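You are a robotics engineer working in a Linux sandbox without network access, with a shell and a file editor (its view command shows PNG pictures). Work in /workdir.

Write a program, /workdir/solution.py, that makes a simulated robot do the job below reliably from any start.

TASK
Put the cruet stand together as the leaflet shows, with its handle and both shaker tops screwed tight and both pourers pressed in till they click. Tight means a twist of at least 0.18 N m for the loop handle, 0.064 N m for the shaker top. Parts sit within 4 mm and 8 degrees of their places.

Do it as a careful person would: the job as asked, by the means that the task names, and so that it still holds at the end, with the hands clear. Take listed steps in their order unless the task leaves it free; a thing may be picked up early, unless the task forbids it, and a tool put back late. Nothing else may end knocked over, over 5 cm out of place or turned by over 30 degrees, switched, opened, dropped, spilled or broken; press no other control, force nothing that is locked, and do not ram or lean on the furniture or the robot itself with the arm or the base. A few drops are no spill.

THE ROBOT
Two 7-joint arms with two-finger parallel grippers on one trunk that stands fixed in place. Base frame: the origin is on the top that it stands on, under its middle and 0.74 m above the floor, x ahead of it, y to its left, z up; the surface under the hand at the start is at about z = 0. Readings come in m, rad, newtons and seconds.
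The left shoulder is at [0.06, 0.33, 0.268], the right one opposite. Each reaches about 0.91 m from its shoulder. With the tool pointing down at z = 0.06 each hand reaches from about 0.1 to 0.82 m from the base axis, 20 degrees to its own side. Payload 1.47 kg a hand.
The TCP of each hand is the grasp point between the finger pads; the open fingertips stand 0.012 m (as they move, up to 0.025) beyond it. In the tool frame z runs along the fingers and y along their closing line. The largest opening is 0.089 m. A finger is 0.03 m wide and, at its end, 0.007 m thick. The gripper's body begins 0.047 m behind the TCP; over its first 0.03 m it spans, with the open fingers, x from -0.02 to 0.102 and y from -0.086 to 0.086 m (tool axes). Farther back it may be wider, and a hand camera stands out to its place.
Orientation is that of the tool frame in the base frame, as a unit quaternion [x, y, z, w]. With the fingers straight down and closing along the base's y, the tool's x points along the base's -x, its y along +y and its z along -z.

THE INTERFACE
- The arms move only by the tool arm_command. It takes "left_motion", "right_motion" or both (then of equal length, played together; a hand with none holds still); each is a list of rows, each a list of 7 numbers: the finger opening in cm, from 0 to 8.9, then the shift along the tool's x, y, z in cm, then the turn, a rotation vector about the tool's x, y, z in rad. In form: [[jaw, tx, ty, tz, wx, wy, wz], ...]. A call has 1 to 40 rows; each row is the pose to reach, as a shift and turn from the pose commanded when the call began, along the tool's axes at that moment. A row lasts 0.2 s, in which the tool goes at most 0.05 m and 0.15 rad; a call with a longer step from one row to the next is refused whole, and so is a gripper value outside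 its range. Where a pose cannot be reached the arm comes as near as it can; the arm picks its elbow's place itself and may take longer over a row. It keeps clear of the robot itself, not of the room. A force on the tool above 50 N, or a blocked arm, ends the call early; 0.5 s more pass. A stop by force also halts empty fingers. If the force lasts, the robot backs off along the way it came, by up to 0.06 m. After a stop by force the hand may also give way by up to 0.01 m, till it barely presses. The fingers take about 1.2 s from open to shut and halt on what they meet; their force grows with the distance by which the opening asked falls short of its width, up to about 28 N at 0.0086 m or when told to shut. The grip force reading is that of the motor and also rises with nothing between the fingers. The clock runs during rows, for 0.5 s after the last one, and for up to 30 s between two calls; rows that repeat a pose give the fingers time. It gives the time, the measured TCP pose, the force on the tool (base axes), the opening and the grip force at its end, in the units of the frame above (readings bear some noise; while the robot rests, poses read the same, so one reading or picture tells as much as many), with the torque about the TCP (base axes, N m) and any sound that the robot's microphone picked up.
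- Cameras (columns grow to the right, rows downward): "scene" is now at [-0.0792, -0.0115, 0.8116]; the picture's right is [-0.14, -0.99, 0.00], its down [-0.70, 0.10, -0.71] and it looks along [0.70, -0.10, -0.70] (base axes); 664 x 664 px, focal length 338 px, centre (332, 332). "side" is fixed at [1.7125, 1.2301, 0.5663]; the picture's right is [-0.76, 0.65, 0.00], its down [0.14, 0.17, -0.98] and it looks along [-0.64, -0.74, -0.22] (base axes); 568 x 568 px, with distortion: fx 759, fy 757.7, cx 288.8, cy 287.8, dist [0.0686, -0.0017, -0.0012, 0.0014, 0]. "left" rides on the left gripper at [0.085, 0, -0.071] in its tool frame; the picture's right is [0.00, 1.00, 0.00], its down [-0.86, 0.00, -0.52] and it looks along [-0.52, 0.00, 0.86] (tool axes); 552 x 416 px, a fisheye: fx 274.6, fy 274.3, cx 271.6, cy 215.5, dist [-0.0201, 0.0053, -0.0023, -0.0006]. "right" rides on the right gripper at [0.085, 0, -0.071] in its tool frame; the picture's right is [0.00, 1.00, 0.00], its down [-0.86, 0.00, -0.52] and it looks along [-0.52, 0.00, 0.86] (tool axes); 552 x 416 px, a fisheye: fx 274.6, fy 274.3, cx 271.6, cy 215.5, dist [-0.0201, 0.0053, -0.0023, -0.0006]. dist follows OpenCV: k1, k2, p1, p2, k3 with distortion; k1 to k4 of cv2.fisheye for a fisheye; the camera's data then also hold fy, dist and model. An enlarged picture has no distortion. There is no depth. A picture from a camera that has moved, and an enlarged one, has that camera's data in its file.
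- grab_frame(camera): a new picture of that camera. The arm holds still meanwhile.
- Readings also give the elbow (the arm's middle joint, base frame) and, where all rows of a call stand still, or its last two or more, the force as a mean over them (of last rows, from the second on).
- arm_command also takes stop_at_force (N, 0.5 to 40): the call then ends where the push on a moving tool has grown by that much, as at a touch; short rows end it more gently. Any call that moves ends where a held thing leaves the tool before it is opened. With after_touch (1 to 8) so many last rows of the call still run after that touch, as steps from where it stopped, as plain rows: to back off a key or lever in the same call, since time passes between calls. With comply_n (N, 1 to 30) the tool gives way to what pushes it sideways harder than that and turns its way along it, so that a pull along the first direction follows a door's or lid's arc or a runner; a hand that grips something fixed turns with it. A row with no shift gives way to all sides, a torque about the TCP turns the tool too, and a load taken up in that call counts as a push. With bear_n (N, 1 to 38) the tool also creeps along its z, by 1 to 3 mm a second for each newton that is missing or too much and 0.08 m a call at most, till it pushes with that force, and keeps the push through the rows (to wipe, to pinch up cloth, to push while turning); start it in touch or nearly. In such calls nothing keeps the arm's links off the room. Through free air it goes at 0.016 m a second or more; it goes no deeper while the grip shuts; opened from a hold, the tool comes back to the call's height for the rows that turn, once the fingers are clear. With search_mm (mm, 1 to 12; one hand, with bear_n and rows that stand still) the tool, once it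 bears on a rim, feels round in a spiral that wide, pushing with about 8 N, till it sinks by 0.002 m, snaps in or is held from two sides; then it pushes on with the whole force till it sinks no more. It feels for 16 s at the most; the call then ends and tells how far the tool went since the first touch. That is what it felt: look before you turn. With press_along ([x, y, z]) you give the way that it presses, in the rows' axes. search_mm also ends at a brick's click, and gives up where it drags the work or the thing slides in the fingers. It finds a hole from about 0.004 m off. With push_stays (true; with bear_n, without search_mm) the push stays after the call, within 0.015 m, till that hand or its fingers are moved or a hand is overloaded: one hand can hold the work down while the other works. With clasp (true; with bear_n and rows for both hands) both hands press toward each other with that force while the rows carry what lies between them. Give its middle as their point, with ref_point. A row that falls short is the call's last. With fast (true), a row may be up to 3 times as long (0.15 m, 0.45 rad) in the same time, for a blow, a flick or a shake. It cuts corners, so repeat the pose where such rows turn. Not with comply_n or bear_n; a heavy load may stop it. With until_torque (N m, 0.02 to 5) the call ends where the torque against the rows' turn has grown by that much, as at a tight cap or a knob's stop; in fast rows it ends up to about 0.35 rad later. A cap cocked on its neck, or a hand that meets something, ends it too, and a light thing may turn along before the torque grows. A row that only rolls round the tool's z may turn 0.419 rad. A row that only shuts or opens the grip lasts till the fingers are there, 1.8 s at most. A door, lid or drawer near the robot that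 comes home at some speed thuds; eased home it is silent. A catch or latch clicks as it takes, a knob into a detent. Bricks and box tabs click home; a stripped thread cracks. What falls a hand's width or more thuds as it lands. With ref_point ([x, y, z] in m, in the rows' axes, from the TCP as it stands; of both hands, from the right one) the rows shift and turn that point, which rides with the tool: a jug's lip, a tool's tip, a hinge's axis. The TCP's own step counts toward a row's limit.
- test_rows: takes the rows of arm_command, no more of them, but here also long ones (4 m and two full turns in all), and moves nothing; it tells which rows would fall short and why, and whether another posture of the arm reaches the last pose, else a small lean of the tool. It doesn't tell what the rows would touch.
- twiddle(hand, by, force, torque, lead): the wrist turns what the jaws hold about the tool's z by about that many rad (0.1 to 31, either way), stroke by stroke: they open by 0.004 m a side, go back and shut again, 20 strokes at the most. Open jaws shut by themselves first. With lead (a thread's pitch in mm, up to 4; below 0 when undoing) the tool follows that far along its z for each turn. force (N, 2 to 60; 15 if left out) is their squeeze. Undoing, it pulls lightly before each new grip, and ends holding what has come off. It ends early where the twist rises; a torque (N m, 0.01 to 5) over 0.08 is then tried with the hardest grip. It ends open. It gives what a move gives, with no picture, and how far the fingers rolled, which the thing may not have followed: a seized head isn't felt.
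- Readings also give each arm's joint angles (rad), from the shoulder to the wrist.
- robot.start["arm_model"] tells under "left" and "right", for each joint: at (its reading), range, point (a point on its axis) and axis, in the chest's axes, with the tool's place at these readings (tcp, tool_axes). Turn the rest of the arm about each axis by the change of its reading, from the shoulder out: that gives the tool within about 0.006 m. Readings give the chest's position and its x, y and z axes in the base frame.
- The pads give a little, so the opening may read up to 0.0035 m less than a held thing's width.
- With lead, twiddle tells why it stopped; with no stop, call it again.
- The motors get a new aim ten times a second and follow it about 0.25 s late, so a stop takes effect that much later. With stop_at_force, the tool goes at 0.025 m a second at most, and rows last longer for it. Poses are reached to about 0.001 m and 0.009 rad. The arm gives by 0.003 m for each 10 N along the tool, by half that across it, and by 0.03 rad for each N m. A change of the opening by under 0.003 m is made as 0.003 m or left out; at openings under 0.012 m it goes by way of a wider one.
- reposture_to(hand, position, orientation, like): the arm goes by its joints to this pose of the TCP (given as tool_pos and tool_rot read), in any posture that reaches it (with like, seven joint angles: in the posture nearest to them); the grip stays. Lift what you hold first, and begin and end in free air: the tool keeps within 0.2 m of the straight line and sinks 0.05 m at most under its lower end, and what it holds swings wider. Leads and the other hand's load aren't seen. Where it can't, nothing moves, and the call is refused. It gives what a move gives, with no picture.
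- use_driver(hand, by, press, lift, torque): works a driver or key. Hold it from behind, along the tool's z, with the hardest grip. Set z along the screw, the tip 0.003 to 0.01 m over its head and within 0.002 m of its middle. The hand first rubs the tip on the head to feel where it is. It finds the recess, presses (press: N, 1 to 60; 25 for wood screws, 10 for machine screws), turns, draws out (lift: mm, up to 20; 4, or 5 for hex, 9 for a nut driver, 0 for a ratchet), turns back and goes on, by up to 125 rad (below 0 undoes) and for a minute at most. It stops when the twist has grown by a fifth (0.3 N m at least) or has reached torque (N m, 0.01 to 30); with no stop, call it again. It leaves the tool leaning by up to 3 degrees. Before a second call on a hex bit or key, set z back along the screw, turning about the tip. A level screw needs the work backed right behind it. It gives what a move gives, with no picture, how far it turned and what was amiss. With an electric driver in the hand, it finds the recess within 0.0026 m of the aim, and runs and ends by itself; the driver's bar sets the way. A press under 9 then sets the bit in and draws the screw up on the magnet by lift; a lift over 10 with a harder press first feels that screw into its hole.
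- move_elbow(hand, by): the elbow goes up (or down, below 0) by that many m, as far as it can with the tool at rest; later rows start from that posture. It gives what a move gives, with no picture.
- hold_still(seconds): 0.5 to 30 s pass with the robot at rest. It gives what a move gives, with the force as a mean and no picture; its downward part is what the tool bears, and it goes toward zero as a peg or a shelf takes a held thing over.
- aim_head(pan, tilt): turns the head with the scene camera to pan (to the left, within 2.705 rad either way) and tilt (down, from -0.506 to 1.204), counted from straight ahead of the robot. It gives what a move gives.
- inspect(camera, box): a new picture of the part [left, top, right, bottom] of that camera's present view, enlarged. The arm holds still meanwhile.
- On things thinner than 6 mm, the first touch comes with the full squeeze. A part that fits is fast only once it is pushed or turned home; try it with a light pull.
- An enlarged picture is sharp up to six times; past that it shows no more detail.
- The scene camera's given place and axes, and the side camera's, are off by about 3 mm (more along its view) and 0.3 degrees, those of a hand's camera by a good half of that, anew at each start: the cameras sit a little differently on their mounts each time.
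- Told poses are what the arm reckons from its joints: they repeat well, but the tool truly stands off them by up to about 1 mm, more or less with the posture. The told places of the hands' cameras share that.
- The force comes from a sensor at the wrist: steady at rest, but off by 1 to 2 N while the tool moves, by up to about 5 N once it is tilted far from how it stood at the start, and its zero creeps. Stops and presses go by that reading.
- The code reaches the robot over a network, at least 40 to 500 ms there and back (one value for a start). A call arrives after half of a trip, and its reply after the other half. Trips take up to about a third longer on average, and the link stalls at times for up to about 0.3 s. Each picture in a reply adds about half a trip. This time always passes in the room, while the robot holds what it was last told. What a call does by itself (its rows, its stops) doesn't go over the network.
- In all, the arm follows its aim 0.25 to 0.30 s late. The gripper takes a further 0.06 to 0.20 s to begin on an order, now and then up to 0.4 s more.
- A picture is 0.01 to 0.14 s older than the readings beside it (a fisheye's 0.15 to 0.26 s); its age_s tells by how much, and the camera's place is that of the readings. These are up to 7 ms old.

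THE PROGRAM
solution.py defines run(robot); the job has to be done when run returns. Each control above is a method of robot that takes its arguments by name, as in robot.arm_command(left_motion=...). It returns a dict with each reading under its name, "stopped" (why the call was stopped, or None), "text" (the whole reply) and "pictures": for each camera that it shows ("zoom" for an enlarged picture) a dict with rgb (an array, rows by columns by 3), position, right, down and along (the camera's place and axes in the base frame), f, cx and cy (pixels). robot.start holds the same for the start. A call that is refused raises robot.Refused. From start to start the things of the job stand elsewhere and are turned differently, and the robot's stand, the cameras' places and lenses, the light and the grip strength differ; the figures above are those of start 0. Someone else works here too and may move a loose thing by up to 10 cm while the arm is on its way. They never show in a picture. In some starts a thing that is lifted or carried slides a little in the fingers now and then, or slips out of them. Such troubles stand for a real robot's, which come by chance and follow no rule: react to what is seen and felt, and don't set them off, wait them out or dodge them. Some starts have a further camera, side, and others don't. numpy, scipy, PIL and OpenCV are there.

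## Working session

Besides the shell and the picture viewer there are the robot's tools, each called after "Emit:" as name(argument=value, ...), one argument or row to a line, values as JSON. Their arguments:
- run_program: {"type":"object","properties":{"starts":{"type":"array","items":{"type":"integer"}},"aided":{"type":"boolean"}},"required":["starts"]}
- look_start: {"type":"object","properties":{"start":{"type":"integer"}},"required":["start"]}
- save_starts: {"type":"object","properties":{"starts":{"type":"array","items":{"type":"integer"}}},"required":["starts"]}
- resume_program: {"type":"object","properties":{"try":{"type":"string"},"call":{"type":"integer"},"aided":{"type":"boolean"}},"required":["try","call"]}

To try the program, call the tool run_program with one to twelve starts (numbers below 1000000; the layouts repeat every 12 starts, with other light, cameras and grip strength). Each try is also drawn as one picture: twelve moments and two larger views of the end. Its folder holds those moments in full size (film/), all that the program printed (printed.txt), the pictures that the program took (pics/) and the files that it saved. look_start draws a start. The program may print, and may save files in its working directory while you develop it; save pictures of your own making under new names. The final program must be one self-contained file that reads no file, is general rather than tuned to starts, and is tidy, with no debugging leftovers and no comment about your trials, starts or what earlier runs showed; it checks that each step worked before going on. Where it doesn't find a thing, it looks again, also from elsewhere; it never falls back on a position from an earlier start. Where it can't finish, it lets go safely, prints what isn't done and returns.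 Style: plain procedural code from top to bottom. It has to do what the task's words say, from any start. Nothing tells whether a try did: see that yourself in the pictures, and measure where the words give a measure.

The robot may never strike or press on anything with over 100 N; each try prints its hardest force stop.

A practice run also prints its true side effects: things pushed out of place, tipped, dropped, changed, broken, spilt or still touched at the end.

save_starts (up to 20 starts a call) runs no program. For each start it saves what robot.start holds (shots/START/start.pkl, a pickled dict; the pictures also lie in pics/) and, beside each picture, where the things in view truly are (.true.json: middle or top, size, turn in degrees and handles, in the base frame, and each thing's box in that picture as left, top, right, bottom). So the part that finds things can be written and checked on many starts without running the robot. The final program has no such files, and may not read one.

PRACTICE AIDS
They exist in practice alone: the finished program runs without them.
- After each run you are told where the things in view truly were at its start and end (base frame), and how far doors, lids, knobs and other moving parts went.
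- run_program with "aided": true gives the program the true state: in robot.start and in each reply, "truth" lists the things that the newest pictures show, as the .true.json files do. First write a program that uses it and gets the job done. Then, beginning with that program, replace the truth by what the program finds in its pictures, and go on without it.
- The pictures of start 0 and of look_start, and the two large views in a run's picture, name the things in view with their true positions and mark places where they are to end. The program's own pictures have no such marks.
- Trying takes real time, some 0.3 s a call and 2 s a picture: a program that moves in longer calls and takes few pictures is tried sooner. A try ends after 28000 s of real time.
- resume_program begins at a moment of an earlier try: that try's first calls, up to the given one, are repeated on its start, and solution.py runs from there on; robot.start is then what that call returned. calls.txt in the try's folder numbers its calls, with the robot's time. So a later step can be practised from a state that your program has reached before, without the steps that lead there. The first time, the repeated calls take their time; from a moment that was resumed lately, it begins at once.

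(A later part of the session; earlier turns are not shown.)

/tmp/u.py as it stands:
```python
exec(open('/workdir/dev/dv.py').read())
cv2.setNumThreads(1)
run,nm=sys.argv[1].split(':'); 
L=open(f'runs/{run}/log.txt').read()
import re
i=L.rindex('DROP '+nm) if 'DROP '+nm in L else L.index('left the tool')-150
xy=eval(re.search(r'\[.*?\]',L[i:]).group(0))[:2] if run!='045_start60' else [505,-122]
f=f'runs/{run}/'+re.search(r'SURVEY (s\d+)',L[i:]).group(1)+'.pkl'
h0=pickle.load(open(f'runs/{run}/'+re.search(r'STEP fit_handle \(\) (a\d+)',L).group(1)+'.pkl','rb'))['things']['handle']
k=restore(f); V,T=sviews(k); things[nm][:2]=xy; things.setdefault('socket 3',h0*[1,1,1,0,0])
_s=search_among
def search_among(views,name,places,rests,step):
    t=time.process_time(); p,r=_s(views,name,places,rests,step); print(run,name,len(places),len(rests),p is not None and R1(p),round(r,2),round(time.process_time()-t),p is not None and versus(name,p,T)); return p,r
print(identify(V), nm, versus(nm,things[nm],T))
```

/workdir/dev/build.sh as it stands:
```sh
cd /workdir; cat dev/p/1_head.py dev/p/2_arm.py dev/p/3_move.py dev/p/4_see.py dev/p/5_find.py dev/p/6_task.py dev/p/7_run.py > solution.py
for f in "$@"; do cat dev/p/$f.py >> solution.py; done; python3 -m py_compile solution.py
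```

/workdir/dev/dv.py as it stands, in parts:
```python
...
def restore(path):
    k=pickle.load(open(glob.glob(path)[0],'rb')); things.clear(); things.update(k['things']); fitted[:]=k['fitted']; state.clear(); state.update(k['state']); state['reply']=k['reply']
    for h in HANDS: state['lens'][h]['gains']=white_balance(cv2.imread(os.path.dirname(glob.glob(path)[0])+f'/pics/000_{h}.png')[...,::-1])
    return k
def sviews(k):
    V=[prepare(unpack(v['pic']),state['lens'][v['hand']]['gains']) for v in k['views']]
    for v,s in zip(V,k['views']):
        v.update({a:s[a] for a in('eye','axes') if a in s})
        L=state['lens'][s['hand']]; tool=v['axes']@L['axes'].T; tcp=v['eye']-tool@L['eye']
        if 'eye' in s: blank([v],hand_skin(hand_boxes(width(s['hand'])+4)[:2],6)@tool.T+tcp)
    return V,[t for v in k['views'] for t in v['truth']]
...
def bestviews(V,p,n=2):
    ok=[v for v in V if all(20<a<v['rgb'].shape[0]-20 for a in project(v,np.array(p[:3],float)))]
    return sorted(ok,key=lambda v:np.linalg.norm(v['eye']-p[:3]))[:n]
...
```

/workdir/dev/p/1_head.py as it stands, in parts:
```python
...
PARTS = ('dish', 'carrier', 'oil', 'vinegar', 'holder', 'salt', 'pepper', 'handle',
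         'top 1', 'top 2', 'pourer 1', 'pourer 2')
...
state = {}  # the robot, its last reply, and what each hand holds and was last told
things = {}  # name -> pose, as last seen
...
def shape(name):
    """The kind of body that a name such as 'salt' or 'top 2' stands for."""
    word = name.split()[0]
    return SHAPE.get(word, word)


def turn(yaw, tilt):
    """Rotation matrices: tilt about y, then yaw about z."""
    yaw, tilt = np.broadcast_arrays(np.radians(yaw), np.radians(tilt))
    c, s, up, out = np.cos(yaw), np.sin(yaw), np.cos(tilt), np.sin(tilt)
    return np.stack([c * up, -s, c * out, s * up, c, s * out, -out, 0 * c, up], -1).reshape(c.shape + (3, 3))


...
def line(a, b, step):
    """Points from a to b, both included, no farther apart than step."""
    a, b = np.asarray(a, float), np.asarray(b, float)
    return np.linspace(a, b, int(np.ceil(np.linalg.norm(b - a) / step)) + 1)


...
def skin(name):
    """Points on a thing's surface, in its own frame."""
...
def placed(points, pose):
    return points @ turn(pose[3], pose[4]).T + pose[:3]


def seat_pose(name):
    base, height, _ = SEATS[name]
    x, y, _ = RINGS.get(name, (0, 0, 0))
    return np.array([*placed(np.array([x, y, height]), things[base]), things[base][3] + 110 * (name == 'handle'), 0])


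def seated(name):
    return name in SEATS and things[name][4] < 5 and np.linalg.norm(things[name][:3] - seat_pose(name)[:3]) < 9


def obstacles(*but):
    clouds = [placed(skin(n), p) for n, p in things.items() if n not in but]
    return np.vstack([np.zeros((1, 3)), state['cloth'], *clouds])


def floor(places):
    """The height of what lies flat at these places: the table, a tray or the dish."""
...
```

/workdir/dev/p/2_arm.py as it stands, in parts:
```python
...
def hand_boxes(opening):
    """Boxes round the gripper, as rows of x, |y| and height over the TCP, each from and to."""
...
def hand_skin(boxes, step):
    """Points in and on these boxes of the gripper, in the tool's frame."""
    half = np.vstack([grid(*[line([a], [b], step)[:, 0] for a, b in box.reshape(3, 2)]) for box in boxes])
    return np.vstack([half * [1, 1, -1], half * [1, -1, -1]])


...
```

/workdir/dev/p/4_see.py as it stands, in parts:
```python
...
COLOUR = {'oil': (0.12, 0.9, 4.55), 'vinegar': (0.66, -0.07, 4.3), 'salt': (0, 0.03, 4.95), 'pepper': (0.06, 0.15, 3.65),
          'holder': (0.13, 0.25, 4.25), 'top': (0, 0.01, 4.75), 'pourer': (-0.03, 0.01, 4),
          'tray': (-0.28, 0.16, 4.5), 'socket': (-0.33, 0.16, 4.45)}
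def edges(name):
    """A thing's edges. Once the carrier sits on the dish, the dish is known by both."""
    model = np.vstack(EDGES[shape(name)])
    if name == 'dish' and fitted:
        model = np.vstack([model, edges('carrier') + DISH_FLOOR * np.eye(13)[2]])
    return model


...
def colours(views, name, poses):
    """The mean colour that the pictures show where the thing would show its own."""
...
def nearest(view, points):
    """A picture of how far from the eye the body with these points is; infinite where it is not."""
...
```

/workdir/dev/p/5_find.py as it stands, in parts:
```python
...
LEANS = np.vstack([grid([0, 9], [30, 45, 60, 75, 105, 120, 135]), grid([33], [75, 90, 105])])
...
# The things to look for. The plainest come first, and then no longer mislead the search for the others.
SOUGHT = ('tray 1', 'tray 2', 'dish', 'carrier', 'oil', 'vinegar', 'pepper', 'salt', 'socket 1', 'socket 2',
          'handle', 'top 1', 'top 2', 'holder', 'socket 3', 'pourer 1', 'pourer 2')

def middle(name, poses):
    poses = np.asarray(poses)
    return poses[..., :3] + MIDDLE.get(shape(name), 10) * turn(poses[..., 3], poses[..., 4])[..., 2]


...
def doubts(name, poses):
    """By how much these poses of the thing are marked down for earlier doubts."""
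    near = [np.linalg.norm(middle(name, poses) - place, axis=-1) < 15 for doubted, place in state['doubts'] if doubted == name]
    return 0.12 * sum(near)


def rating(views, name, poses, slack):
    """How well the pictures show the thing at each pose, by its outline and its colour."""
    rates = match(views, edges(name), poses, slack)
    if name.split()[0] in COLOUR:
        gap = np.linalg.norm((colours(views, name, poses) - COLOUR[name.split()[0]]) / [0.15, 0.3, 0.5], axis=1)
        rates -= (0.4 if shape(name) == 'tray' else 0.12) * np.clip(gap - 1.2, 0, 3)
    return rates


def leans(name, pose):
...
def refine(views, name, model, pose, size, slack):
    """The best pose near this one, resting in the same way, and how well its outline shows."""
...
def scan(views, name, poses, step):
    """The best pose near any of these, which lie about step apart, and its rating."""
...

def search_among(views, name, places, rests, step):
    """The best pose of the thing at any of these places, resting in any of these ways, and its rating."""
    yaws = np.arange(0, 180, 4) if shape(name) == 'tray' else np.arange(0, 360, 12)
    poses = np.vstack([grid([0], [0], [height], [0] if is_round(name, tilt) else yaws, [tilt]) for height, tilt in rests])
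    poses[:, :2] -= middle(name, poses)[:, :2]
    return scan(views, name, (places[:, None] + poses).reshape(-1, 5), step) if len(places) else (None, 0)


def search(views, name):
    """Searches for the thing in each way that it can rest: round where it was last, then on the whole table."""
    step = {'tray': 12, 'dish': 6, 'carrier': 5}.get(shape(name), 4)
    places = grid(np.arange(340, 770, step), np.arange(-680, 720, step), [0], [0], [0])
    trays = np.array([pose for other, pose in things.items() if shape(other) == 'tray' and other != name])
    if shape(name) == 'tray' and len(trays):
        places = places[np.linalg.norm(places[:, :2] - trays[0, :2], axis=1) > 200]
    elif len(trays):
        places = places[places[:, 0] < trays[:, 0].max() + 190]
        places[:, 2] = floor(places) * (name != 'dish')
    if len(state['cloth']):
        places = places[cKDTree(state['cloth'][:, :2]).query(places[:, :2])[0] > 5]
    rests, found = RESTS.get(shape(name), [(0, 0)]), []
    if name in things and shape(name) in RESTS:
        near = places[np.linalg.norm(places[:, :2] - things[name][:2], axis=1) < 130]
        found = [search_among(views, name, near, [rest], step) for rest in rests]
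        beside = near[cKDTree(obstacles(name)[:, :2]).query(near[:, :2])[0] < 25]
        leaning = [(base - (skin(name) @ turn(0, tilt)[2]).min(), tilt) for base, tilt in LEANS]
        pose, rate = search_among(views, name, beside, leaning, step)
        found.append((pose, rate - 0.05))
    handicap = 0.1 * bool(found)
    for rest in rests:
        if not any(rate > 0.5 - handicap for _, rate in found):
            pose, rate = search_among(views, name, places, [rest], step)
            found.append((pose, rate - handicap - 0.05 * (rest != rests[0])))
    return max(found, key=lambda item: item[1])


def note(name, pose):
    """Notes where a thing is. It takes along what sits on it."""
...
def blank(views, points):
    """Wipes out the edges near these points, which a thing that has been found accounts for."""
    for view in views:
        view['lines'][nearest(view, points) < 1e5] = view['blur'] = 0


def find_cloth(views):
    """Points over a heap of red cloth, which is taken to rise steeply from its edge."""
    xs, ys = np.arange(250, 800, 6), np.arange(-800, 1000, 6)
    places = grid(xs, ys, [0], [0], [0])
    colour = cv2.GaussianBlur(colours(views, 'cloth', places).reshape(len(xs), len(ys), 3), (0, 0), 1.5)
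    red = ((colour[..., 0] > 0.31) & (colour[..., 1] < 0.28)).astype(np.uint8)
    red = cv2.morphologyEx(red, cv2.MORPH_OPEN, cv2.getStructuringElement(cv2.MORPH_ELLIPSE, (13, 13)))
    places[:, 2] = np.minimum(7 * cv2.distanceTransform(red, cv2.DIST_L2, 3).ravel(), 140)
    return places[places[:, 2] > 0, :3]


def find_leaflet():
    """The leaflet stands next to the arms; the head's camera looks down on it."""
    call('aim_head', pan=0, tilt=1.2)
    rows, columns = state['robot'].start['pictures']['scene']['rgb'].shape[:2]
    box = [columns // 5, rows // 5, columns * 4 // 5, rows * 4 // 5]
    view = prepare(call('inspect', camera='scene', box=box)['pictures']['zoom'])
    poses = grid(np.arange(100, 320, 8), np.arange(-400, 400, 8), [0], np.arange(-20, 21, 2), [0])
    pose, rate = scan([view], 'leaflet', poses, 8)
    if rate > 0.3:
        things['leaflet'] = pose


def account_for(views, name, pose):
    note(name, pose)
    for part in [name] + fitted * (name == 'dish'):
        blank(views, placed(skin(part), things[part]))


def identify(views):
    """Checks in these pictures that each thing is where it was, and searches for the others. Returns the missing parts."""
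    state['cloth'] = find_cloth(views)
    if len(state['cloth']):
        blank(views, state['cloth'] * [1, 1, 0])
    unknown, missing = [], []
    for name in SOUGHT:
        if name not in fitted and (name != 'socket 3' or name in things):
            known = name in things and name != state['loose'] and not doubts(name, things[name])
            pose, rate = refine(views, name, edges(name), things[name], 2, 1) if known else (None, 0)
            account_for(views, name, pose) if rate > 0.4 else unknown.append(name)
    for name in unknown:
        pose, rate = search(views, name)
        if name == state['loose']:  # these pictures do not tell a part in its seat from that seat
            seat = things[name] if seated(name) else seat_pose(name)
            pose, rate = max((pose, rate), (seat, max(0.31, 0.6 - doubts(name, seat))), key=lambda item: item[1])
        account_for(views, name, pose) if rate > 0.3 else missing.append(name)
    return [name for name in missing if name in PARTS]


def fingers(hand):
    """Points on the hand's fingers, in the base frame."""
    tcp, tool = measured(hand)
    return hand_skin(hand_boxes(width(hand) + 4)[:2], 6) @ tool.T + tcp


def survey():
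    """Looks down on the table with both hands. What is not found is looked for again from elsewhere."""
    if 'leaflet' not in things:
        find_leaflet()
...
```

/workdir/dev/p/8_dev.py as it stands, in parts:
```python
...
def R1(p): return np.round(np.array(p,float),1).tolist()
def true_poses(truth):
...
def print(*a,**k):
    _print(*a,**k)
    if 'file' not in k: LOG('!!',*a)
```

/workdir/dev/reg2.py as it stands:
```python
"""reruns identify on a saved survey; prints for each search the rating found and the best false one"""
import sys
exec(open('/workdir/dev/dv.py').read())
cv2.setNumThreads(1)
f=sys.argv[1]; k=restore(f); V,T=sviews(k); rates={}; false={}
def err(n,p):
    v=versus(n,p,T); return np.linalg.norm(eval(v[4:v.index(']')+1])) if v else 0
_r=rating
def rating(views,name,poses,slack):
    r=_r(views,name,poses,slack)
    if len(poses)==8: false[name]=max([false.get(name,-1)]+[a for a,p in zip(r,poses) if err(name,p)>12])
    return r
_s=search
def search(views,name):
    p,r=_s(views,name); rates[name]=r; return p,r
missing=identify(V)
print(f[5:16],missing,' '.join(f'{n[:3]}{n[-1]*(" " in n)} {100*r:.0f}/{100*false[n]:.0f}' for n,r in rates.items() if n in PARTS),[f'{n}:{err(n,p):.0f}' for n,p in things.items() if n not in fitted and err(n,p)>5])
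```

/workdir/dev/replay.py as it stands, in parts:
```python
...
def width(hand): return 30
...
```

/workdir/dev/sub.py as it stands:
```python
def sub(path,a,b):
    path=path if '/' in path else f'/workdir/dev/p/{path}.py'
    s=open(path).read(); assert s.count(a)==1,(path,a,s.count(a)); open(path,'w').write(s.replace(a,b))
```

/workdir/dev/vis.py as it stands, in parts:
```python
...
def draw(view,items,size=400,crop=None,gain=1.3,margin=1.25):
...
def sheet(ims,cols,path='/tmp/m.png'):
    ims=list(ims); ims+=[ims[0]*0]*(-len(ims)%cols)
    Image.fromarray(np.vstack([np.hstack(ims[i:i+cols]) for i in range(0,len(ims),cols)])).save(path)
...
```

```bash
cd /workdir && tail -12 /tmp/bash_jobs.1000/d608dc0a2a53/stdout; cat /tmp/bash_jobs.1000/d608dc0a2a53/stderr; cat > /tmp/x.py <<'E'
exec(open('/workdir/dev/dv.py').read())
cv2.setNumThreads(1)
f=sys.argv[1]; k=restore(f); V,T=sviews(k)
_r=rating
def rating(views,name,poses,slack):
    r=_r(views,name,poses,slack)
    if len(poses)==8 and name in('handle','holder'):
        for a,p in sorted(zip(r,poses),key=lambda a:-a[0])[:4]:
            n,_,c=min(true_poses(T),key=lambda t:np.linalg.norm(t[2]-middle(name,p)))
            print(f[5:16],name,round(a,2),R1(p),'near',n,R1(middle(name,p)-c),colours(views,'holder',p[None])[0])
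    return r
SOUGHT=SOUGHT[:-3]
identify(V)
E
printf '%s\n' runs/040_start43/s002.pkl runs/040_start47/s002.pkl | xargs -P2 -n1 python3 /tmp/x.py
```

```text
044_start44 [] dis 79/19 car 75/30 oil 55/20 vin 56/3 pep 67/47 sal 64/23 han 38/33 top1 71/22 top2 58/22 hol 47/31 pou1 52/20 pou2 38/20 []
044_start46 [] dis 88/16 car 89/44 oil 71/23 vin 59/0 pep 77/54 sal 73/21 han 54/33 top1 59/22 top2 51/22 hol 50/19 pou1 54/26 pou2 51/26 []
044_start50 [] dis 81/17 car 84/41 oil 60/18 vin 54/-1 pep 79/44 sal 64/22 han 57/-100 top1 61/19 top2 56/19 hol 42/21 pou1 40/19 pou2 31/15 []
044_start57 [] dis 86/17 car 91/37 oil 70/26 vin 62/-1 pep 79/53 sal 73/19 han 51/30 top1 64/22 top2 59/22 hol 49/25 pou1 59/21 pou2 55/16 []
045_start61 [] dis 90/20 car 88/40 oil 67/25 vin 61/16 pep 78/54 sal 71/32 han 54/51 top1 76/33 top2 66/33 hol 56/26 pou1 64/28 pou2 59/28 []
045_start60 [] dis 85/17 car 81/40 oil 74/23 vin 59/3 pep 70/49 sal 68/20 han 47/31 top1 65/24 top2 63/24 hol 48/28 pou1 56/21 pou2 52/21 ['top 1:5', 'top 2:5']
045_start63 [] dis 92/23 car 89/42 oil 72/31 vin 67/4 pep 79/66 sal 83/23 han 63/23 top1 77/22 top2 58/22 hol 59/12 pou1 65/25 pou2 56/16 []
045_start62 [] dis 86/17 car 83/40 oil 65/22 vin 58/-1 pep 77/57 sal 77/25 han 50/36 top1 68/23 top2 65/23 hol 55/8 pou1 54/21 pou2 48/20 []
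045_start65 [] dis 88/21 car 86/42 oil 66/22 vin 58/4 pep 77/61 sal 75/25 han 59/35 top1 78/16 top2 65/16 hol 46/27 pou1 66/20 pou2 57/19 []
045_start64 [] dis 79/20 car 85/39 oil 62/20 vin 56/1 pep 73/50 sal 68/23 han 47/36 top1 74/23 top2 57/23 hol 49/25 pou1 54/24 pou2 53/25 ['carrier:5']
045_start66 [] dis 84/17 car 83/36 oil 68/23 vin 59/11 pep 76/57 sal 80/22 han 53/29 top1 74/27 top2 66/27 hol 53/21 pou1 62/31 pou2 54/31 []
045_start67 [] dis 84/19 car 81/38 oil 54/31 vin 67/14 pep 67/61 sal 80/28 han 51/51 top1 81/30 top2 71/30 hol 58/22 pou1 77/28 pou2 67/28 []

real	17m25.049s
user	34m5.575s
sys	0m7.984s
040_start43 handle 0.5 [512.8, -281.2, 4.0, -0.8, 0.0] near handle [1.8, 1.8, 0.0] [-0.15  0.08  4.46]
040_start43 handle 0.5 [512.8, -281.2, 4.0, 179.2, 0.0] near handle [1.8, 1.8, 0.0] [-0.15  0.08  4.46]
040_start43 handle 0.49 [420.0, 603.0, 0.0, 219.8, 0.0] near pourer [-76.0, 15.0, 36.0] [0.01 0.02 4.98]
040_start43 handle 0.49 [420.0, 603.0, 0.0, 39.8, 0.0] near pourer [-76.0, 15.0, 36.0] [0.01 0.02 4.98]
040_start43 holder 0.59 [588.5, 351.5, 4.0, 0.0, 0.0] near holder [1.5, 1.5, -6.0] [0.17 0.33 4.04]
040_start43 holder 0.23 [609.0, -511.5, 0.0, 0.0, 0.0] near handle [98.0, -228.5, -24.0] [0.04 0.06 4.59]
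040_start43 holder 0.22 [487.0, 573.2, 0.0, 0.0, 0.0] near pourer [-9.0, -14.8, 16.0] [ 0.   -0.01  4.72]
040_start43 holder 0.21 [683.5, -512.2, 0.0, 0.0, 0.0] near handle [172.5, -229.2, -24.0] [0.04 0.07 4.58]
040_start47 handle 0.51 [528.5, -417.0, 4.0, 1.1, 0.0] near handle [0.5, 3.0, 0.0] [-0.15  0.09  4.4 ]
040_start47 handle 0.51 [528.5, -417.0, 4.0, 1.1, 0.0] near handle [0.5, 3.0, 0.0] [-0.15  0.09  4.4 ]
040_start47 handle 0.51 [528.5, -417.0, 4.0, 1.1, 0.0] near handle [0.5, 3.0, 0.0] [-0.15  0.09  4.4 ]
040_start47 handle 0.51 [528.5, -417.0, 4.0, 181.1, 0.0] near handle [0.5, 3.0, 0.0] [-0.15  0.09  4.4 ]
040_start47 holder 0.47 [587.8, 250.2, 4.0, 0.0, 0.0] near holder [0.8, 0.2, -6.0] [0.12 0.29 4.24]
040_start47 holder 0.47 [587.8, 250.2, 4.0, 0.0, 0.0] near holder [0.8, 0.2, -6.0] [0.12 0.29 4.24]
040_start47 holder 0.17 [465.8, -615.2, 0.0, 0.0, 0.0] near handle [-62.2, -195.2, -24.0] [0.06 0.11 4.12]
040_start47 holder 0.17 [385.0, -615.5, 0.0, 0.0, 0.0] near handle [-143.0, -195.5, -24.0] [0.08 0.12 3.94]
040_start47 holder 0.43 [474.5, -608.7, 14.0, 179.6, 90.0] near handle [-81.5, -188.5, -38.0] [0.05 0.1  4.04]
040_start47 holder 0.42 [422.5, -608.3, 14.0, -0.4, 90.0] near handle [-77.5, -188.5, -38.0] [0.06 0.1  4.16]
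040_start47 holder 0.42 [474.0, -659.7, 14.0, 178.1, 90.0] near handle [-82.0, -238.8, -38.0] [0.06 0.1  4.01]
040_start47 holder 0.42 [421.8, -658.5, 14.0, -1.1, 90.0] near handle [-78.3, -239.0, -38.0] [0.07 0.1  4.14]
```

```bash
cd /workdir && python3 - <<'E'
exec(open('/workdir/dev/sub.py').read())
sub('5_find',"""def find_cloth(views):""",'''def blank_long_lines(views):
    """Wipes out straight edges that are longer than any part, such as those of the trays and the table."""
    for view in views:
        marks, size = (np.linalg.norm(view['lines'], axis=2) > 0.3).astype(np.uint8), len(view['lines'])
        found = cv2.HoughLinesP(marks, 1, np.radians(0.25), size // 5, minLineLength=size * 0.4, maxLineGap=5)
        for x1, y1, x2, y2 in [] if found is None else found.reshape(-1, 4).tolist():
            cv2.line(view['lines'], (x1, y1), (x2, y2), (0, 0), 5)
        view['blur'] = 0


def find_cloth(views):''')
E
cat > /tmp/w.py <<'E'
exec(open('/workdir/dev/dv.py').read())
ims=[]
for f,idx in (('runs/040_start43/s002.pkl',(0,4,8,9,10,11)),('runs/040_start47/s002.pkl',(12,16,20,21,22,23))):
    k=restore(f); V,T=sviews(k); t=time.time(); old=[v['lines'].copy() for v in V]; blank_long_lines(V); print(time.time()-t,V[0]['rgb'].shape)
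    for i in idx:
        v=V[i]; im=v['rgb'].copy()
        for L,c in ((old[i],(255,255,0)),(v['lines'],(255,0,255))): im[cv2.dilate(np.linalg.norm(L,axis=2),np.ones((2,2)))>0.4]=c
        ims.append(cv2.resize(im,(300,300),interpolation=cv2.INTER_AREA))
sheet(ims,4)
E
python3 /tmp/w.py
```

```text
0.5904273986816406 (552, 552, 3)
0.5697579383850098 (552, 552, 3)
```

View /tmp/m.png

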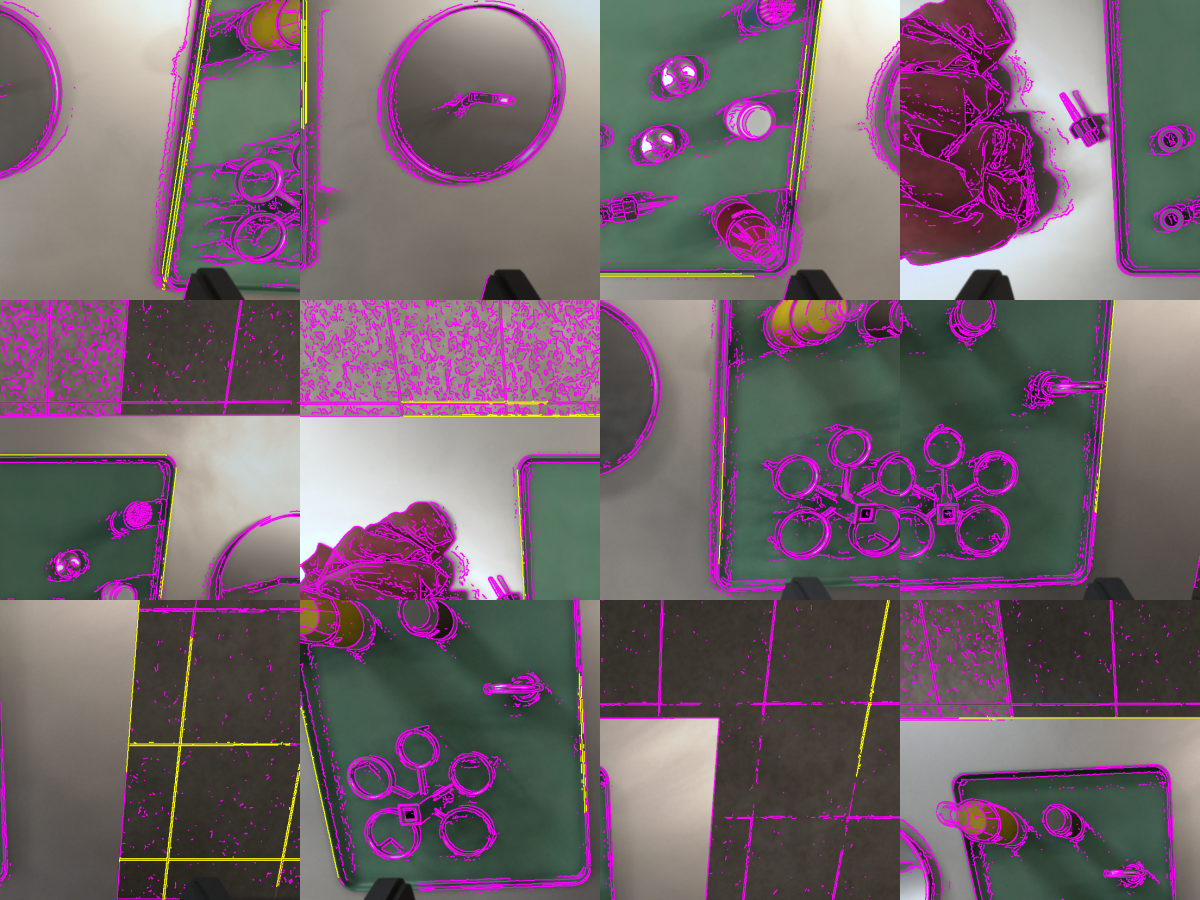

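```bash
cd /workdir && for r in 040_start38 044_start44 044_start50 044_start40 045_start67 045_start61; do echo $r $(awk '/SURVEY/{exit} /search/{printf "%s%s %s, ", $2, (NF==4?$3:""), $NF}' runs/$r/log.txt); done; python3 -c "
import cv2; print(cv2.__version__); cv2.createLineSegmentDetector()"; cat > /tmp/w.py <<'E'
exec(open('/workdir/dev/dv.py').read())
ims=[]
for f,idx in (('runs/040_start43/s002.pkl',(0,4,8,9,10,11)),('runs/040_start47/s002.pkl',(12,16,20,21,22,23))):
    k=restore(f); V,T=sviews(k); t=time.time(); old=[v['lines'].copy() for v in V]
    for view in V:
        for ch in range(3):
            found=cv2.createLineSegmentDetector(0,0.5).detect(np.uint8(np.sqrt(view['rgb'][...,ch]+8.0)*15.5))[0]
            for x1,y1,x2,y2 in [] if found is None else found.reshape(-1,4).round().astype(int).tolist():
                if np.hypot(x2-x1,y2-y1)>0.3*552: cv2.line(view['lines'], (x1, y1), (x2, y2), (0, 0), 5)
    print(time.time()-t)
    for i in idx:
        v=V[i]; im=v['rgb'].copy()
        for L,c in ((old[i],(255,255,0)),(v['lines'],(255,0,255))): im[cv2.dilate(np.linalg.norm(L,axis=2),np.ones((2,2)))>0.4]=c
        ims.append(cv2.resize(im,(300,300),interpolation=cv2.INTER_AREA))
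sheet(ims,4)
E
python3 /tmp/w.py
```

```text
040_start38 tray1 0.88, tray2 0.85, dish 0.83, carrier 0.82, oil 0.59, vinegar 0.42, pepper 0.74, salt 0.54, socket1 0.76, socket2 0.70, handle 0.58, top1 0.57, top2 0.53, holder 0.36, pourer1 0.46, pourer2 0.42,
044_start44 tray1 0.81, tray2 0.68, dish 0.80, carrier 0.75, oil 0.55, vinegar 0.56, pepper 0.67, salt 0.64, socket1 0.80, socket2 0.76, handle 0.41, top1 0.70, top2 0.58, holder 0.47, pourer1 0.52, pourer2 0.52,
044_start50 tray1 0.84, tray2 0.70, dish 0.81, carrier 0.84, oil 0.62, vinegar 0.55, pepper 0.79, salt 0.64, socket1 0.67, socket2 0.66, handle 0.61, top1 0.61, top2 0.56, holder 0.42, pourer1 0.41, pourer2 0.40,
044_start40 tray1 0.74, tray2 0.69, dish 0.77, carrier 0.86, oil 0.56, vinegar 0.51, pepper 0.63, salt 0.64, socket1 0.82, socket2 0.73, handle 0.46, top1 0.77, top2 0.60, holder 0.45, pourer1 0.61, pourer2 0.45,
045_start67 tray1 0.77, tray2 0.73, dish 0.85, carrier 0.81, oil 0.55, vinegar 0.67, pepper 0.67, salt 0.80, socket1 0.94, socket2 0.89, handle 0.55, top1 0.81, top2 0.71, holder 0.58, pourer1 0.77, pourer2 0.67,
045_start61 tray1 0.93, tray2 0.87, dish 0.90, carrier 0.88, oil 0.69, vinegar 0.61, pepper 0.78, salt 0.71, socket1 0.90, socket2 0.88, handle 0.57, top1 0.76, top2 0.66, holder 0.56, pourer1 0.68, pourer2 0.59,
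4.12.0
0.4212799072265625
0.38968992233276367
```

View /tmp/m.png

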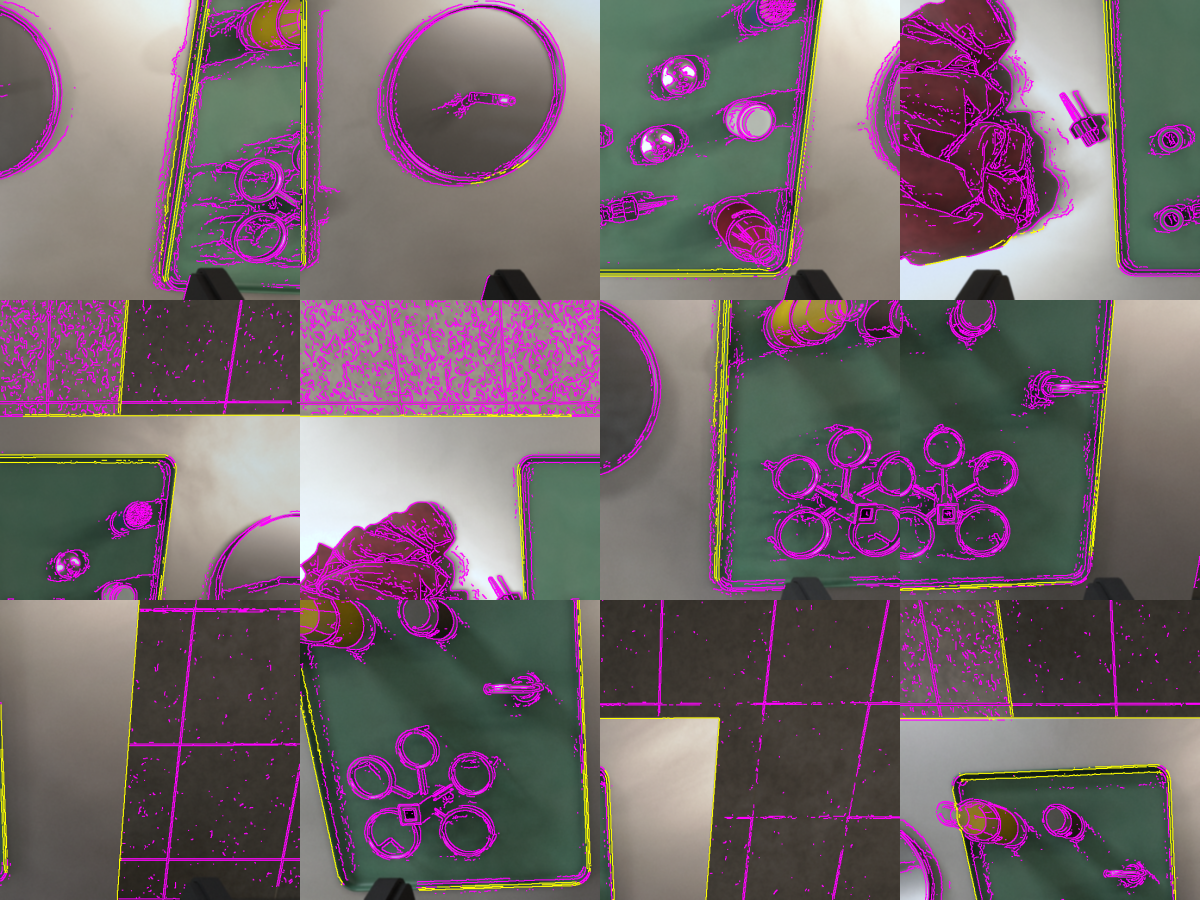

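```bash
cd /workdir && python3 - <<'E'
exec(open('/workdir/dev/sub.py').read())
s=open('dev/p/5_find.py').read()
i=s.index('def blank_long_lines'); j=s.index('def find_cloth')
s=s[:i]+'''def blank_long_lines(views):
    """Wipes out straight edges that are longer than any part has, such as those of the trays and the table."""
    detector = cv2.createLineSegmentDetector(cv2.LSD_REFINE_NONE, 0.5)
    for view in views:
        for channel in cv2.split(np.uint8(15 * np.sqrt(view['rgb'] + 8.0))):
            found = detector.detect(channel)[0]
            for a, b in [] if found is None else found.reshape(-1, 2, 2).round().astype(int):
                if np.linalg.norm(b - a) > len(channel) / 3:
                    cv2.line(view['lines'], a.tolist(), b.tolist(), (0, 0), 5)
        view['blur'] = 0


'''+s[j:]
i=s.index('def account_for'); j=s.index('def fingers')
s=s[:i]+'''def account_for(views, name, pose):
    note(name, pose)
    for part in [name] + fitted * (name == 'dish'):
        if part not in TRAYS:
            blank(views, placed(skin(part), things[part]))


def check_or_search(views, names):
    """Checks that each of these things is where it was, and searches for the others. Returns the missing ones."""
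    unknown, missing = [], []
    for name in names:
        known = name in things and name != state['loose'] and not doubts(name, things[name])
        pose, rate = refine(views, name, edges(name), things[name], 2, 1) if known else (None, 0)
        account_for(views, name, pose) if rate > 0.4 else unknown.append(name)
    for name in unknown:
        pose, rate = search(views, name)
        if name == state['loose']:  # these pictures do not tell a part in its seat from that seat
            seat = things[name] if seated(name) else seat_pose(name)
            pose, rate = max((pose, rate), (seat, max(0.31, 0.6 - doubts(name, seat))), key=lambda item: item[1])
        account_for(views, name, pose) if rate > (0.2 if name in things else 0.3) else missing.append(name)
    return missing


def identify(views):
    """Finds everything in these pictures. Returns the missing parts."""
    state['cloth'] = find_cloth(views)
    if len(state['cloth']):
        blank(views, state['cloth'] * [1, 1, 0])
    check_or_search(views, TRAYS)
    blank_long_lines(views)
    names = [name for name in SOUGHT if name not in fitted and (name != 'socket 3' or name in things)]
    return [name for name in check_or_search(views, names) if name in PARTS]


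'''+s[j:]
open('dev/p/5_find.py','w').write(s)
sub('5_find',"""SOUGHT = ('tray 1', 'tray 2', 'dish', 'carrier', 'oil', 'vinegar', 'pepper', 'salt', 'socket 1', 'socket 2',
          'handle', 'top 1', 'top 2', 'holder', 'socket 3', 'pourer 1', 'pourer 2')""","""SOUGHT = ('dish', 'carrier', 'oil', 'vinegar', 'pepper', 'salt', 'socket 1', 'socket 2', 'socket 3',
          'handle', 'top 1', 'top 2', 'holder', 'pourer 1', 'pourer 2')
TRAYS = ('tray 1', 'tray 2')""")
E
time (printf 'runs/%s/s002.pkl\n' 040_start43 045_start61 045_start67 040_start47 040_start45 044_start50 040_start42 044_start44 | xargs -P2 -n1 python3 dev/reg2.py)
```

```text
040_start43 [] dis 90/18 car 88/46 oil 68/31 vin 67/12 pep 74/62 sal 79/27 han 53/45 top1 78/31 top2 64/31 hol 59/24 pou1 70/32 pou2 58/28 []
045_start61 [] dis 90/23 car 88/42 oil 67/25 vin 61/16 pep 77/54 sal 73/32 han 57/51 top1 76/28 top2 66/28 hol 56/17 pou1 64/28 pou2 59/28 []
045_start67 [] dis 84/-100 car 81/41 oil 55/29 vin 65/12 pep 67/61 sal 80/28 han 55/46 top1 81/30 top2 71/30 hol 58/19 pou1 77/28 pou2 67/28 []
040_start47 [] dis 83/17 car 81/34 oil 70/23 vin 59/11 pep 71/46 sal 69/22 han 54/32 top1 64/22 top2 61/22 hol 47/42 pou1 60/35 pou2 57/35 []
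040_start45 [] dis 83/17 car 86/33 oil 58/19 vin 55/-5 pep 70/57 sal 70/20 han 56/38 top1 58/29 top2 56/29 hol 44/31 pou1 67/24 pou2 52/21 []
044_start50 [] dis 81/17 car 84/40 oil 60/19 vin 55/-1 pep 79/44 sal 64/24 han 61/35 top1 61/22 top2 56/21 hol 42/25 pou1 40/23 pou2 40/22 []
040_start42 [] dis 83/20 car 80/34 oil 63/26 vin 62/12 pep 68/58 sal 79/32 han 49/41 top1 74/27 top2 67/28 hol 56/18 pou1 63/31 pou2 61/31 []
044_start44 [] dis 79/18 car 75/27 oil 55/20 vin 56/2 pep 67/47 sal 64/22 han 41/33 top1 71/22 top2 58/22 hol 47/26 pou1 52/24 pou2 52/24 []
real	5m51.670s
user	10m56.675s
sys	0m2.946s
```

```bash
cd /workdir && cat > /tmp/hc.py <<'E'
exec(open('/workdir/dev/dv.py').read())
fs=sorted(glob.glob('runs/04[045]_*/s002.pkl'))+sorted(glob.glob('runs/03[479]_*/s002.pkl'))
G={}; C={}
for f in fs:
    try: k=restore(f); V,T=sviews(k)
    except Exception as e: print(f,e); continue
    for n,p,c in true_poses(T):
        if n in COLOUR:
            if p[4]<10: p[4]=0
            col=colours(V,n,p[None])[0]; C.setdefault(n,[]).append(col)
            G.setdefault(n,[]).append(np.linalg.norm((col-COLOUR[n])/[0.15,0.3,0.5]))
            o={'salt':'pepper','pepper':'salt','oil':'vinegar','vinegar':'oil'}.get(n)
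            if o: G.setdefault(n+' as '+o,[]).append(np.linalg.norm((col-COLOUR[o])/[0.15,0.3,0.5]))
for n,g in G.items(): print(n,len(g),np.percentile(g,[0,10,50,90,100]),*([np.min(C[n],0),np.median(C[n],0),np.max(C[n],0)] if n in C else []))
E
python3 /tmp/hc.py > /tmp/hc.txt & sed -i 's/name in(.handle.,.holder.)/name=="handle"/; s/\[:-3\]/[:-4]/' /tmp/x.py; python3 /tmp/x.py runs/045_start61/s002.pkl;  python3 /tmp/x.py runs/045_start67/s002.pkl; wait; cat /tmp/hc.txt
```

```text
045_start61 handle 0.57 [534.2, -253.5, 4.0, 187.5, 0.0] near handle [1.2, 0.5, 0.0] [-0.15  0.08  4.52]
045_start61 handle 0.57 [534.2, -253.5, 4.0, 7.5, 0.0] near handle [1.2, 0.5, 0.0] [-0.15  0.08  4.52]
045_start61 handle 0.51 [419.0, 604.2, 0.0, 41.2, 0.0] near top [-76.0, 158.2, 35.0] [0.02 0.01 5.02]
045_start61 handle 0.51 [419.0, 604.2, 0.0, 221.2, 0.0] near top [-76.0, 158.2, 35.0] [0.02 0.01 5.02]
045_start67 handle 0.55 [513.0, -285.2, 4.0, -1.9, 0.0] near handle [2.0, -2.2, 0.0] [-0.14  0.07  4.51]
045_start67 handle 0.55 [513.0, -285.2, 4.0, -1.9, 0.0] near handle [2.0, -2.2, 0.0] [-0.14  0.07  4.51]
045_start67 handle 0.55 [513.0, -285.2, 4.0, 178.1, 0.0] near handle [2.0, -2.2, 0.0] [-0.14  0.07  4.51]
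045_start67 handle 0.55 [513.0, -285.2, 4.0, 178.1, 0.0] near handle [2.0, -2.2, 0.0] [-0.14  0.07  4.51]
oil 1056 [0.04 0.13 0.3  0.81 1.  ] [0.08 0.65 4.17] [0.12 0.88 4.56] [0.18 0.98 4.85]
oil as vinegar 1056 [4.45 4.63 4.74 4.97 5.02]
vinegar 1056 [0.05 0.2  0.41 0.72 0.85] [ 0.56 -0.31  4.15] [ 0.62 -0.07  4.39] [ 0.72 -0.03  4.64]
vinegar as oil 1056 [4.32 4.4  4.66 5.06 5.5 ]
salt 1056 [0.07 0.12 0.26 0.42 0.7 ] [-0.04 -0.03  4.64] [-0.01  0.03  4.94] [0.02 0.07 5.29]
salt as pepper 1056 [2.11 2.31 2.67 3.02 3.35]
pepper 1056 [0.04 0.14 0.31 0.58 0.97] [-0.    0.05  3.18] [0.06 0.15 3.7 ] [0.12 0.2  3.86]
pepper as salt 1056 [2.25 2.29 2.57 3.11 3.62]
holder 1056 [0.04 0.13 0.3  0.66 0.91] [ 0.05 -0.    3.8 ] [0.14 0.28 4.15] [0.17 0.33 4.38]
pourer 2112 [0.07 0.16 0.48 1.64 1.88] [-0.28 -0.25  3.77] [-0.06  0.    4.11] [0.04 0.14 4.64]
top 2112 [0.03 0.11 0.24 0.5  0.77] [-0.04 -0.07  4.46] [-0.01  0.01  4.82] [0.04 0.04 5.13]
```

```bash
cd /workdir && python3 - <<'E'
exec(open('/workdir/dev/sub.py').read())
sub('5_find',"(0.4 if shape(name) == 'tray' else 0.12)","(0.4 if shape(name) in ('tray', 'shaker') else 0.12)")
E
cat > /tmp/w.py <<'E'
exec(open('/workdir/dev/dv.py').read())
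ims=[]
k=restore('runs/045_start61/s002.pkl'); V,T=sviews(k); p=[419.0, 604.2, 0.0, 41.2, 0.0]
for v in bestviews(V,middle('handle',p),2): ims.append(draw(v,[(edges('handle'),p)],400,margin=3,gain=1.1))
for i in (8,9):
    v=V[i]; L=state['lens']['left']; tool=v['axes']@L['axes'].T; tcp=v['eye']-tool@L['eye']; im=v['rgb'].copy()
    m=nearest(v,hand_skin(hand_boxes(width('left')+4)[:2],6)@tool.T+tcp)<1e5; im[m,0]=200
    im[cv2.dilate(np.linalg.norm(v['lines'],axis=2),np.ones((2,2)))>0.4]=(255,0,255); ims.append(cv2.resize(im,(400,400)))
print(width('left')); sheet(ims,2)
E
python3 /tmp/w.py
```

```text
88.7
```

View /tmp/m.png

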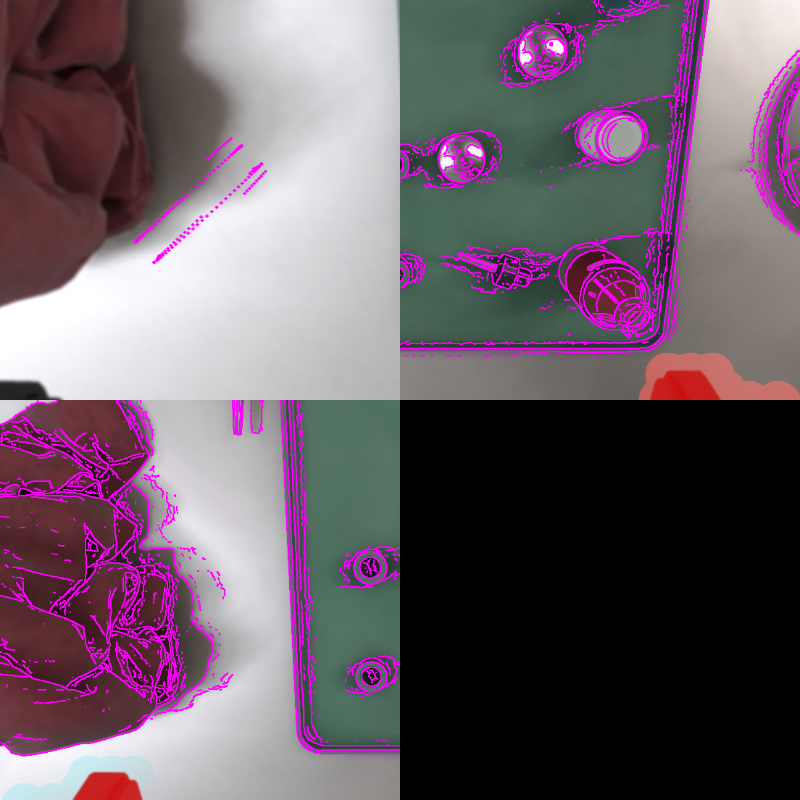

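```bash
cd /workdir && python3 - <<'E'
exec(open('/workdir/dev/sub.py').read())
sub('5_find',"""np.clip(gap - 1.2, 0, 3)
    return rates""","""np.clip(gap - 1.2, 0, 3)
    if name == 'handle':  # it stands in a socket, and hardly on the bare table
        rates -= 0.1 * ((floor(poses) == 0) & (poses[:, 4] < 5))
    return rates""")
sub('5_find','''def search_among(views, name, places, rests, step):
    """The best pose of the thing at any of these places, resting in any of these ways, and its rating."""
''','''def search_among(views, name, places, rests, step, favour):
    """The best pose of the thing at any of these places, resting in any of these ways, and its rating plus the favour."""
''')
sub('5_find','''    return scan(views, name, (places[:, None] + poses).reshape(-1, 5), step) if len(places) else (None, 0)
''','''    pose, rate = scan(views, name, (places[:, None] + poses).reshape(-1, 5), step) if len(places) else (None, 0)
    return pose, rate + favour
''')
s=open('dev/p/5_find.py').read()
i=s.index("        found = [search_among(views, name, near, [rest], step)"); j=s.index("    return max(found, key=lambda item: item[1])")
s=s[:i]+'''        beside = near[cKDTree(obstacles(name)[:, :2]).query(near[:, :2])[0] < 25]
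        leaning = [(base - (skin(name) @ turn(0, tilt)[2]).min(), tilt) for base, tilt in LEANS]
        found = [search_among(views, name, near, [rest], step, 0.12) for rest in rests]
        found.append(search_among(views, name, beside, leaning, step, 0.09))
    enough = 0.6 if found else 0.5
    for rest in rests:
        if not any(rate > enough for _, rate in found):
            found.append(search_among(views, name, places, [rest], step, 0 if rest == rests[0] else -0.05))
'''+s[j:]
s=s.replace("rate > (0.2 if name in things else 0.3)","rate > 0.3")
open('dev/p/5_find.py','w').write(s)
E
sed -i 's/def search_among(views,name,places,rests,step):/def search_among(views,name,places,rests,step,fav):/; s/_s(views,name,places,rests,step)/_s(views,name,places,rests,step,fav)/' /tmp/u.py; rm /tmp/u_045*
printf '%s\n' 045_start60:handle 045_start63:holder 045_start64:handle 045_start67:handle 045_start63:handle 045_start65:holder | xargs -P2 -I{} sh -c 'python3 /tmp/u.py {} > "/tmp/u_{}.txt" 2>&1'; cat /tmp/u_045*.txt | cut -c1-150
```

```text
045_start60 handle 3320 1 [516.2, -146.8, 6.0, 175.9, 0.0] 0.32 3 ERR [-29.6, -17.2, -0.6] true yaw -168 tilt 58
045_start60 handle 3320 1 [514.3, -184.8, -4.8, 100.1, 70.5] 0.41 3 ERR [0.3, -2.2, -20.8] true yaw -168 tilt 58
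045_start60 handle 1946 17 [513.9, -180.7, 4.0, 99.8, 63.0] 0.42 22 ERR [0.7, -0.5, -6.2] true yaw -168 tilt 58
045_start60 handle 32093 1 [515.5, 53.2, 4.0, 97.5, 0.0] 0.23 12 ERR [-30.3, 182.8, -2.6] true yaw -168 tilt 58
045_start60 handle 32093 1 [514.3, -184.8, -4.8, 100.1, 70.5] 0.24 15 ERR [0.3, -2.2, -20.8] true yaw -168 tilt 58
[] handle ERR [0.7, -0.5, -6.2] true yaw -168 tilt 58
[] handle ERR [55.3, -4.5, -8.2] true yaw 25 tilt 95
045_start63 holder 3312 1 [527.0, 19.5, 0.0, 0.0, 0.0] 0.24 2 ERR [-27.3, 36.0, -9.8] true yaw 100 tilt 47
045_start63 holder 3312 1 [556.9, 37.4, 7.0, 259.9, 75.8] 0.37 4 ERR [1.1, -3.1, -17.6] true yaw 100 tilt 47
045_start63 holder 2279 17 [556.5, 32.6, 10.7, 254.6, 47.2] 0.46 25 ERR [-0.1, 0.5, 0.8] true yaw 100 tilt 47
045_start63 holder 32167 1 [590.2, -509.8, 4.0, 0.0, 0.0] 0.12 2 ERR [35.9, -493.3, -5.8] true yaw 100 tilt 47
045_start63 holder 32167 1 [556.9, 37.4, 7.0, 259.9, 75.8] 0.2 14 ERR [1.1, -3.1, -17.6] true yaw 100 tilt 47
[] holder ERR [-0.1, 0.5, 0.8] true yaw 100 tilt 47
045_start64 handle 3317 1 [512.2, -158.0, 6.0, 175.9, 0.0] 0.38 3 ERR [-27.9, -46.4, -5.3] true yaw -161 tilt 47
045_start64 handle 3317 1 [517.3, -167.2, -13.6, 106.1, 60.0] 0.32 4 ERR [-1.3, -4.3, -33.6] true yaw -161 tilt 47
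045_start64 handle 1605 17 [517.9, -164.9, 17.0, 103.5, 54.0] 0.32 17 ERR [1.8, -4.2, 1.2] true yaw -161 tilt 47
045_start64 handle 32168 1 [400.0, -483.0, 4.0, 184.1, 0.0] 0.26 13 ERR [-140.2, -371.4, -7.3] true yaw -161 tilt 47
045_start64 handle 32168 1 [467.7, 47.3, 23.9, 169.1, 107.2] 0.17 14 ERR [-84.3, 179.0, -34.3] true yaw -161 tilt 47
[] handle ERR [-27.9, -46.4, -5.3] true yaw -161 tilt 47
045_start65 holder 3321 1 [530.2, 17.2, 0.0, 0.0, 0.0] 0.56 1 ERR [0.2, 0.2, 0.0] true yaw -179 tilt 0
045_start65 holder 3321 1 [519.8, 23.4, 14.0, 186.0, 90.0] 0.41 3 ERR [-44.1, 2.9, -20.0] true yaw -179 tilt 0
045_start65 holder 2717 17 [519.7, 23.5, 14.0, 186.0, 90.0] 0.38 28 ERR [-44.1, 3.0, -20.0] true yaw -179 tilt 0
045_start65 holder 33219 1 [530.2, 17.2, 0.0, 0.0, 0.0] 0.44 2 ERR [0.2, 0.2, 0.0] true yaw -179 tilt 0
045_start65 holder 33219 1 [519.8, 23.4, 14.0, 186.0, 90.0] 0.24 15 ERR [-44.1, 2.9, -20.0] true yaw -179 tilt 0
[] holder ERR [0.2, 0.2, 0.0] true yaw -179 tilt 0
045_start67 handle 3317 1 [512.2, -18.8, 6.0, 260.6, 0.0] 0.31 2 ERR [19.1, -19.5, -2.3] true yaw -95 tilt 88
045_start67 handle 3317 1 [536.3, -50.0, 8.0, 176.2, 93.0] 0.65 3 ERR [-0.5, 0.2, -4.5] true yaw -95 tilt 88
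045_start67 handle 2655 17 [489.3, 6.3, 54.1, 243.0, 126.0] 0.63 28 ERR [-17.3, 18.7, 15.9] true yaw -95 tilt 88
[] handle ERR [-0.5, 0.2, -4.5] true yaw -95 tilt 88
```

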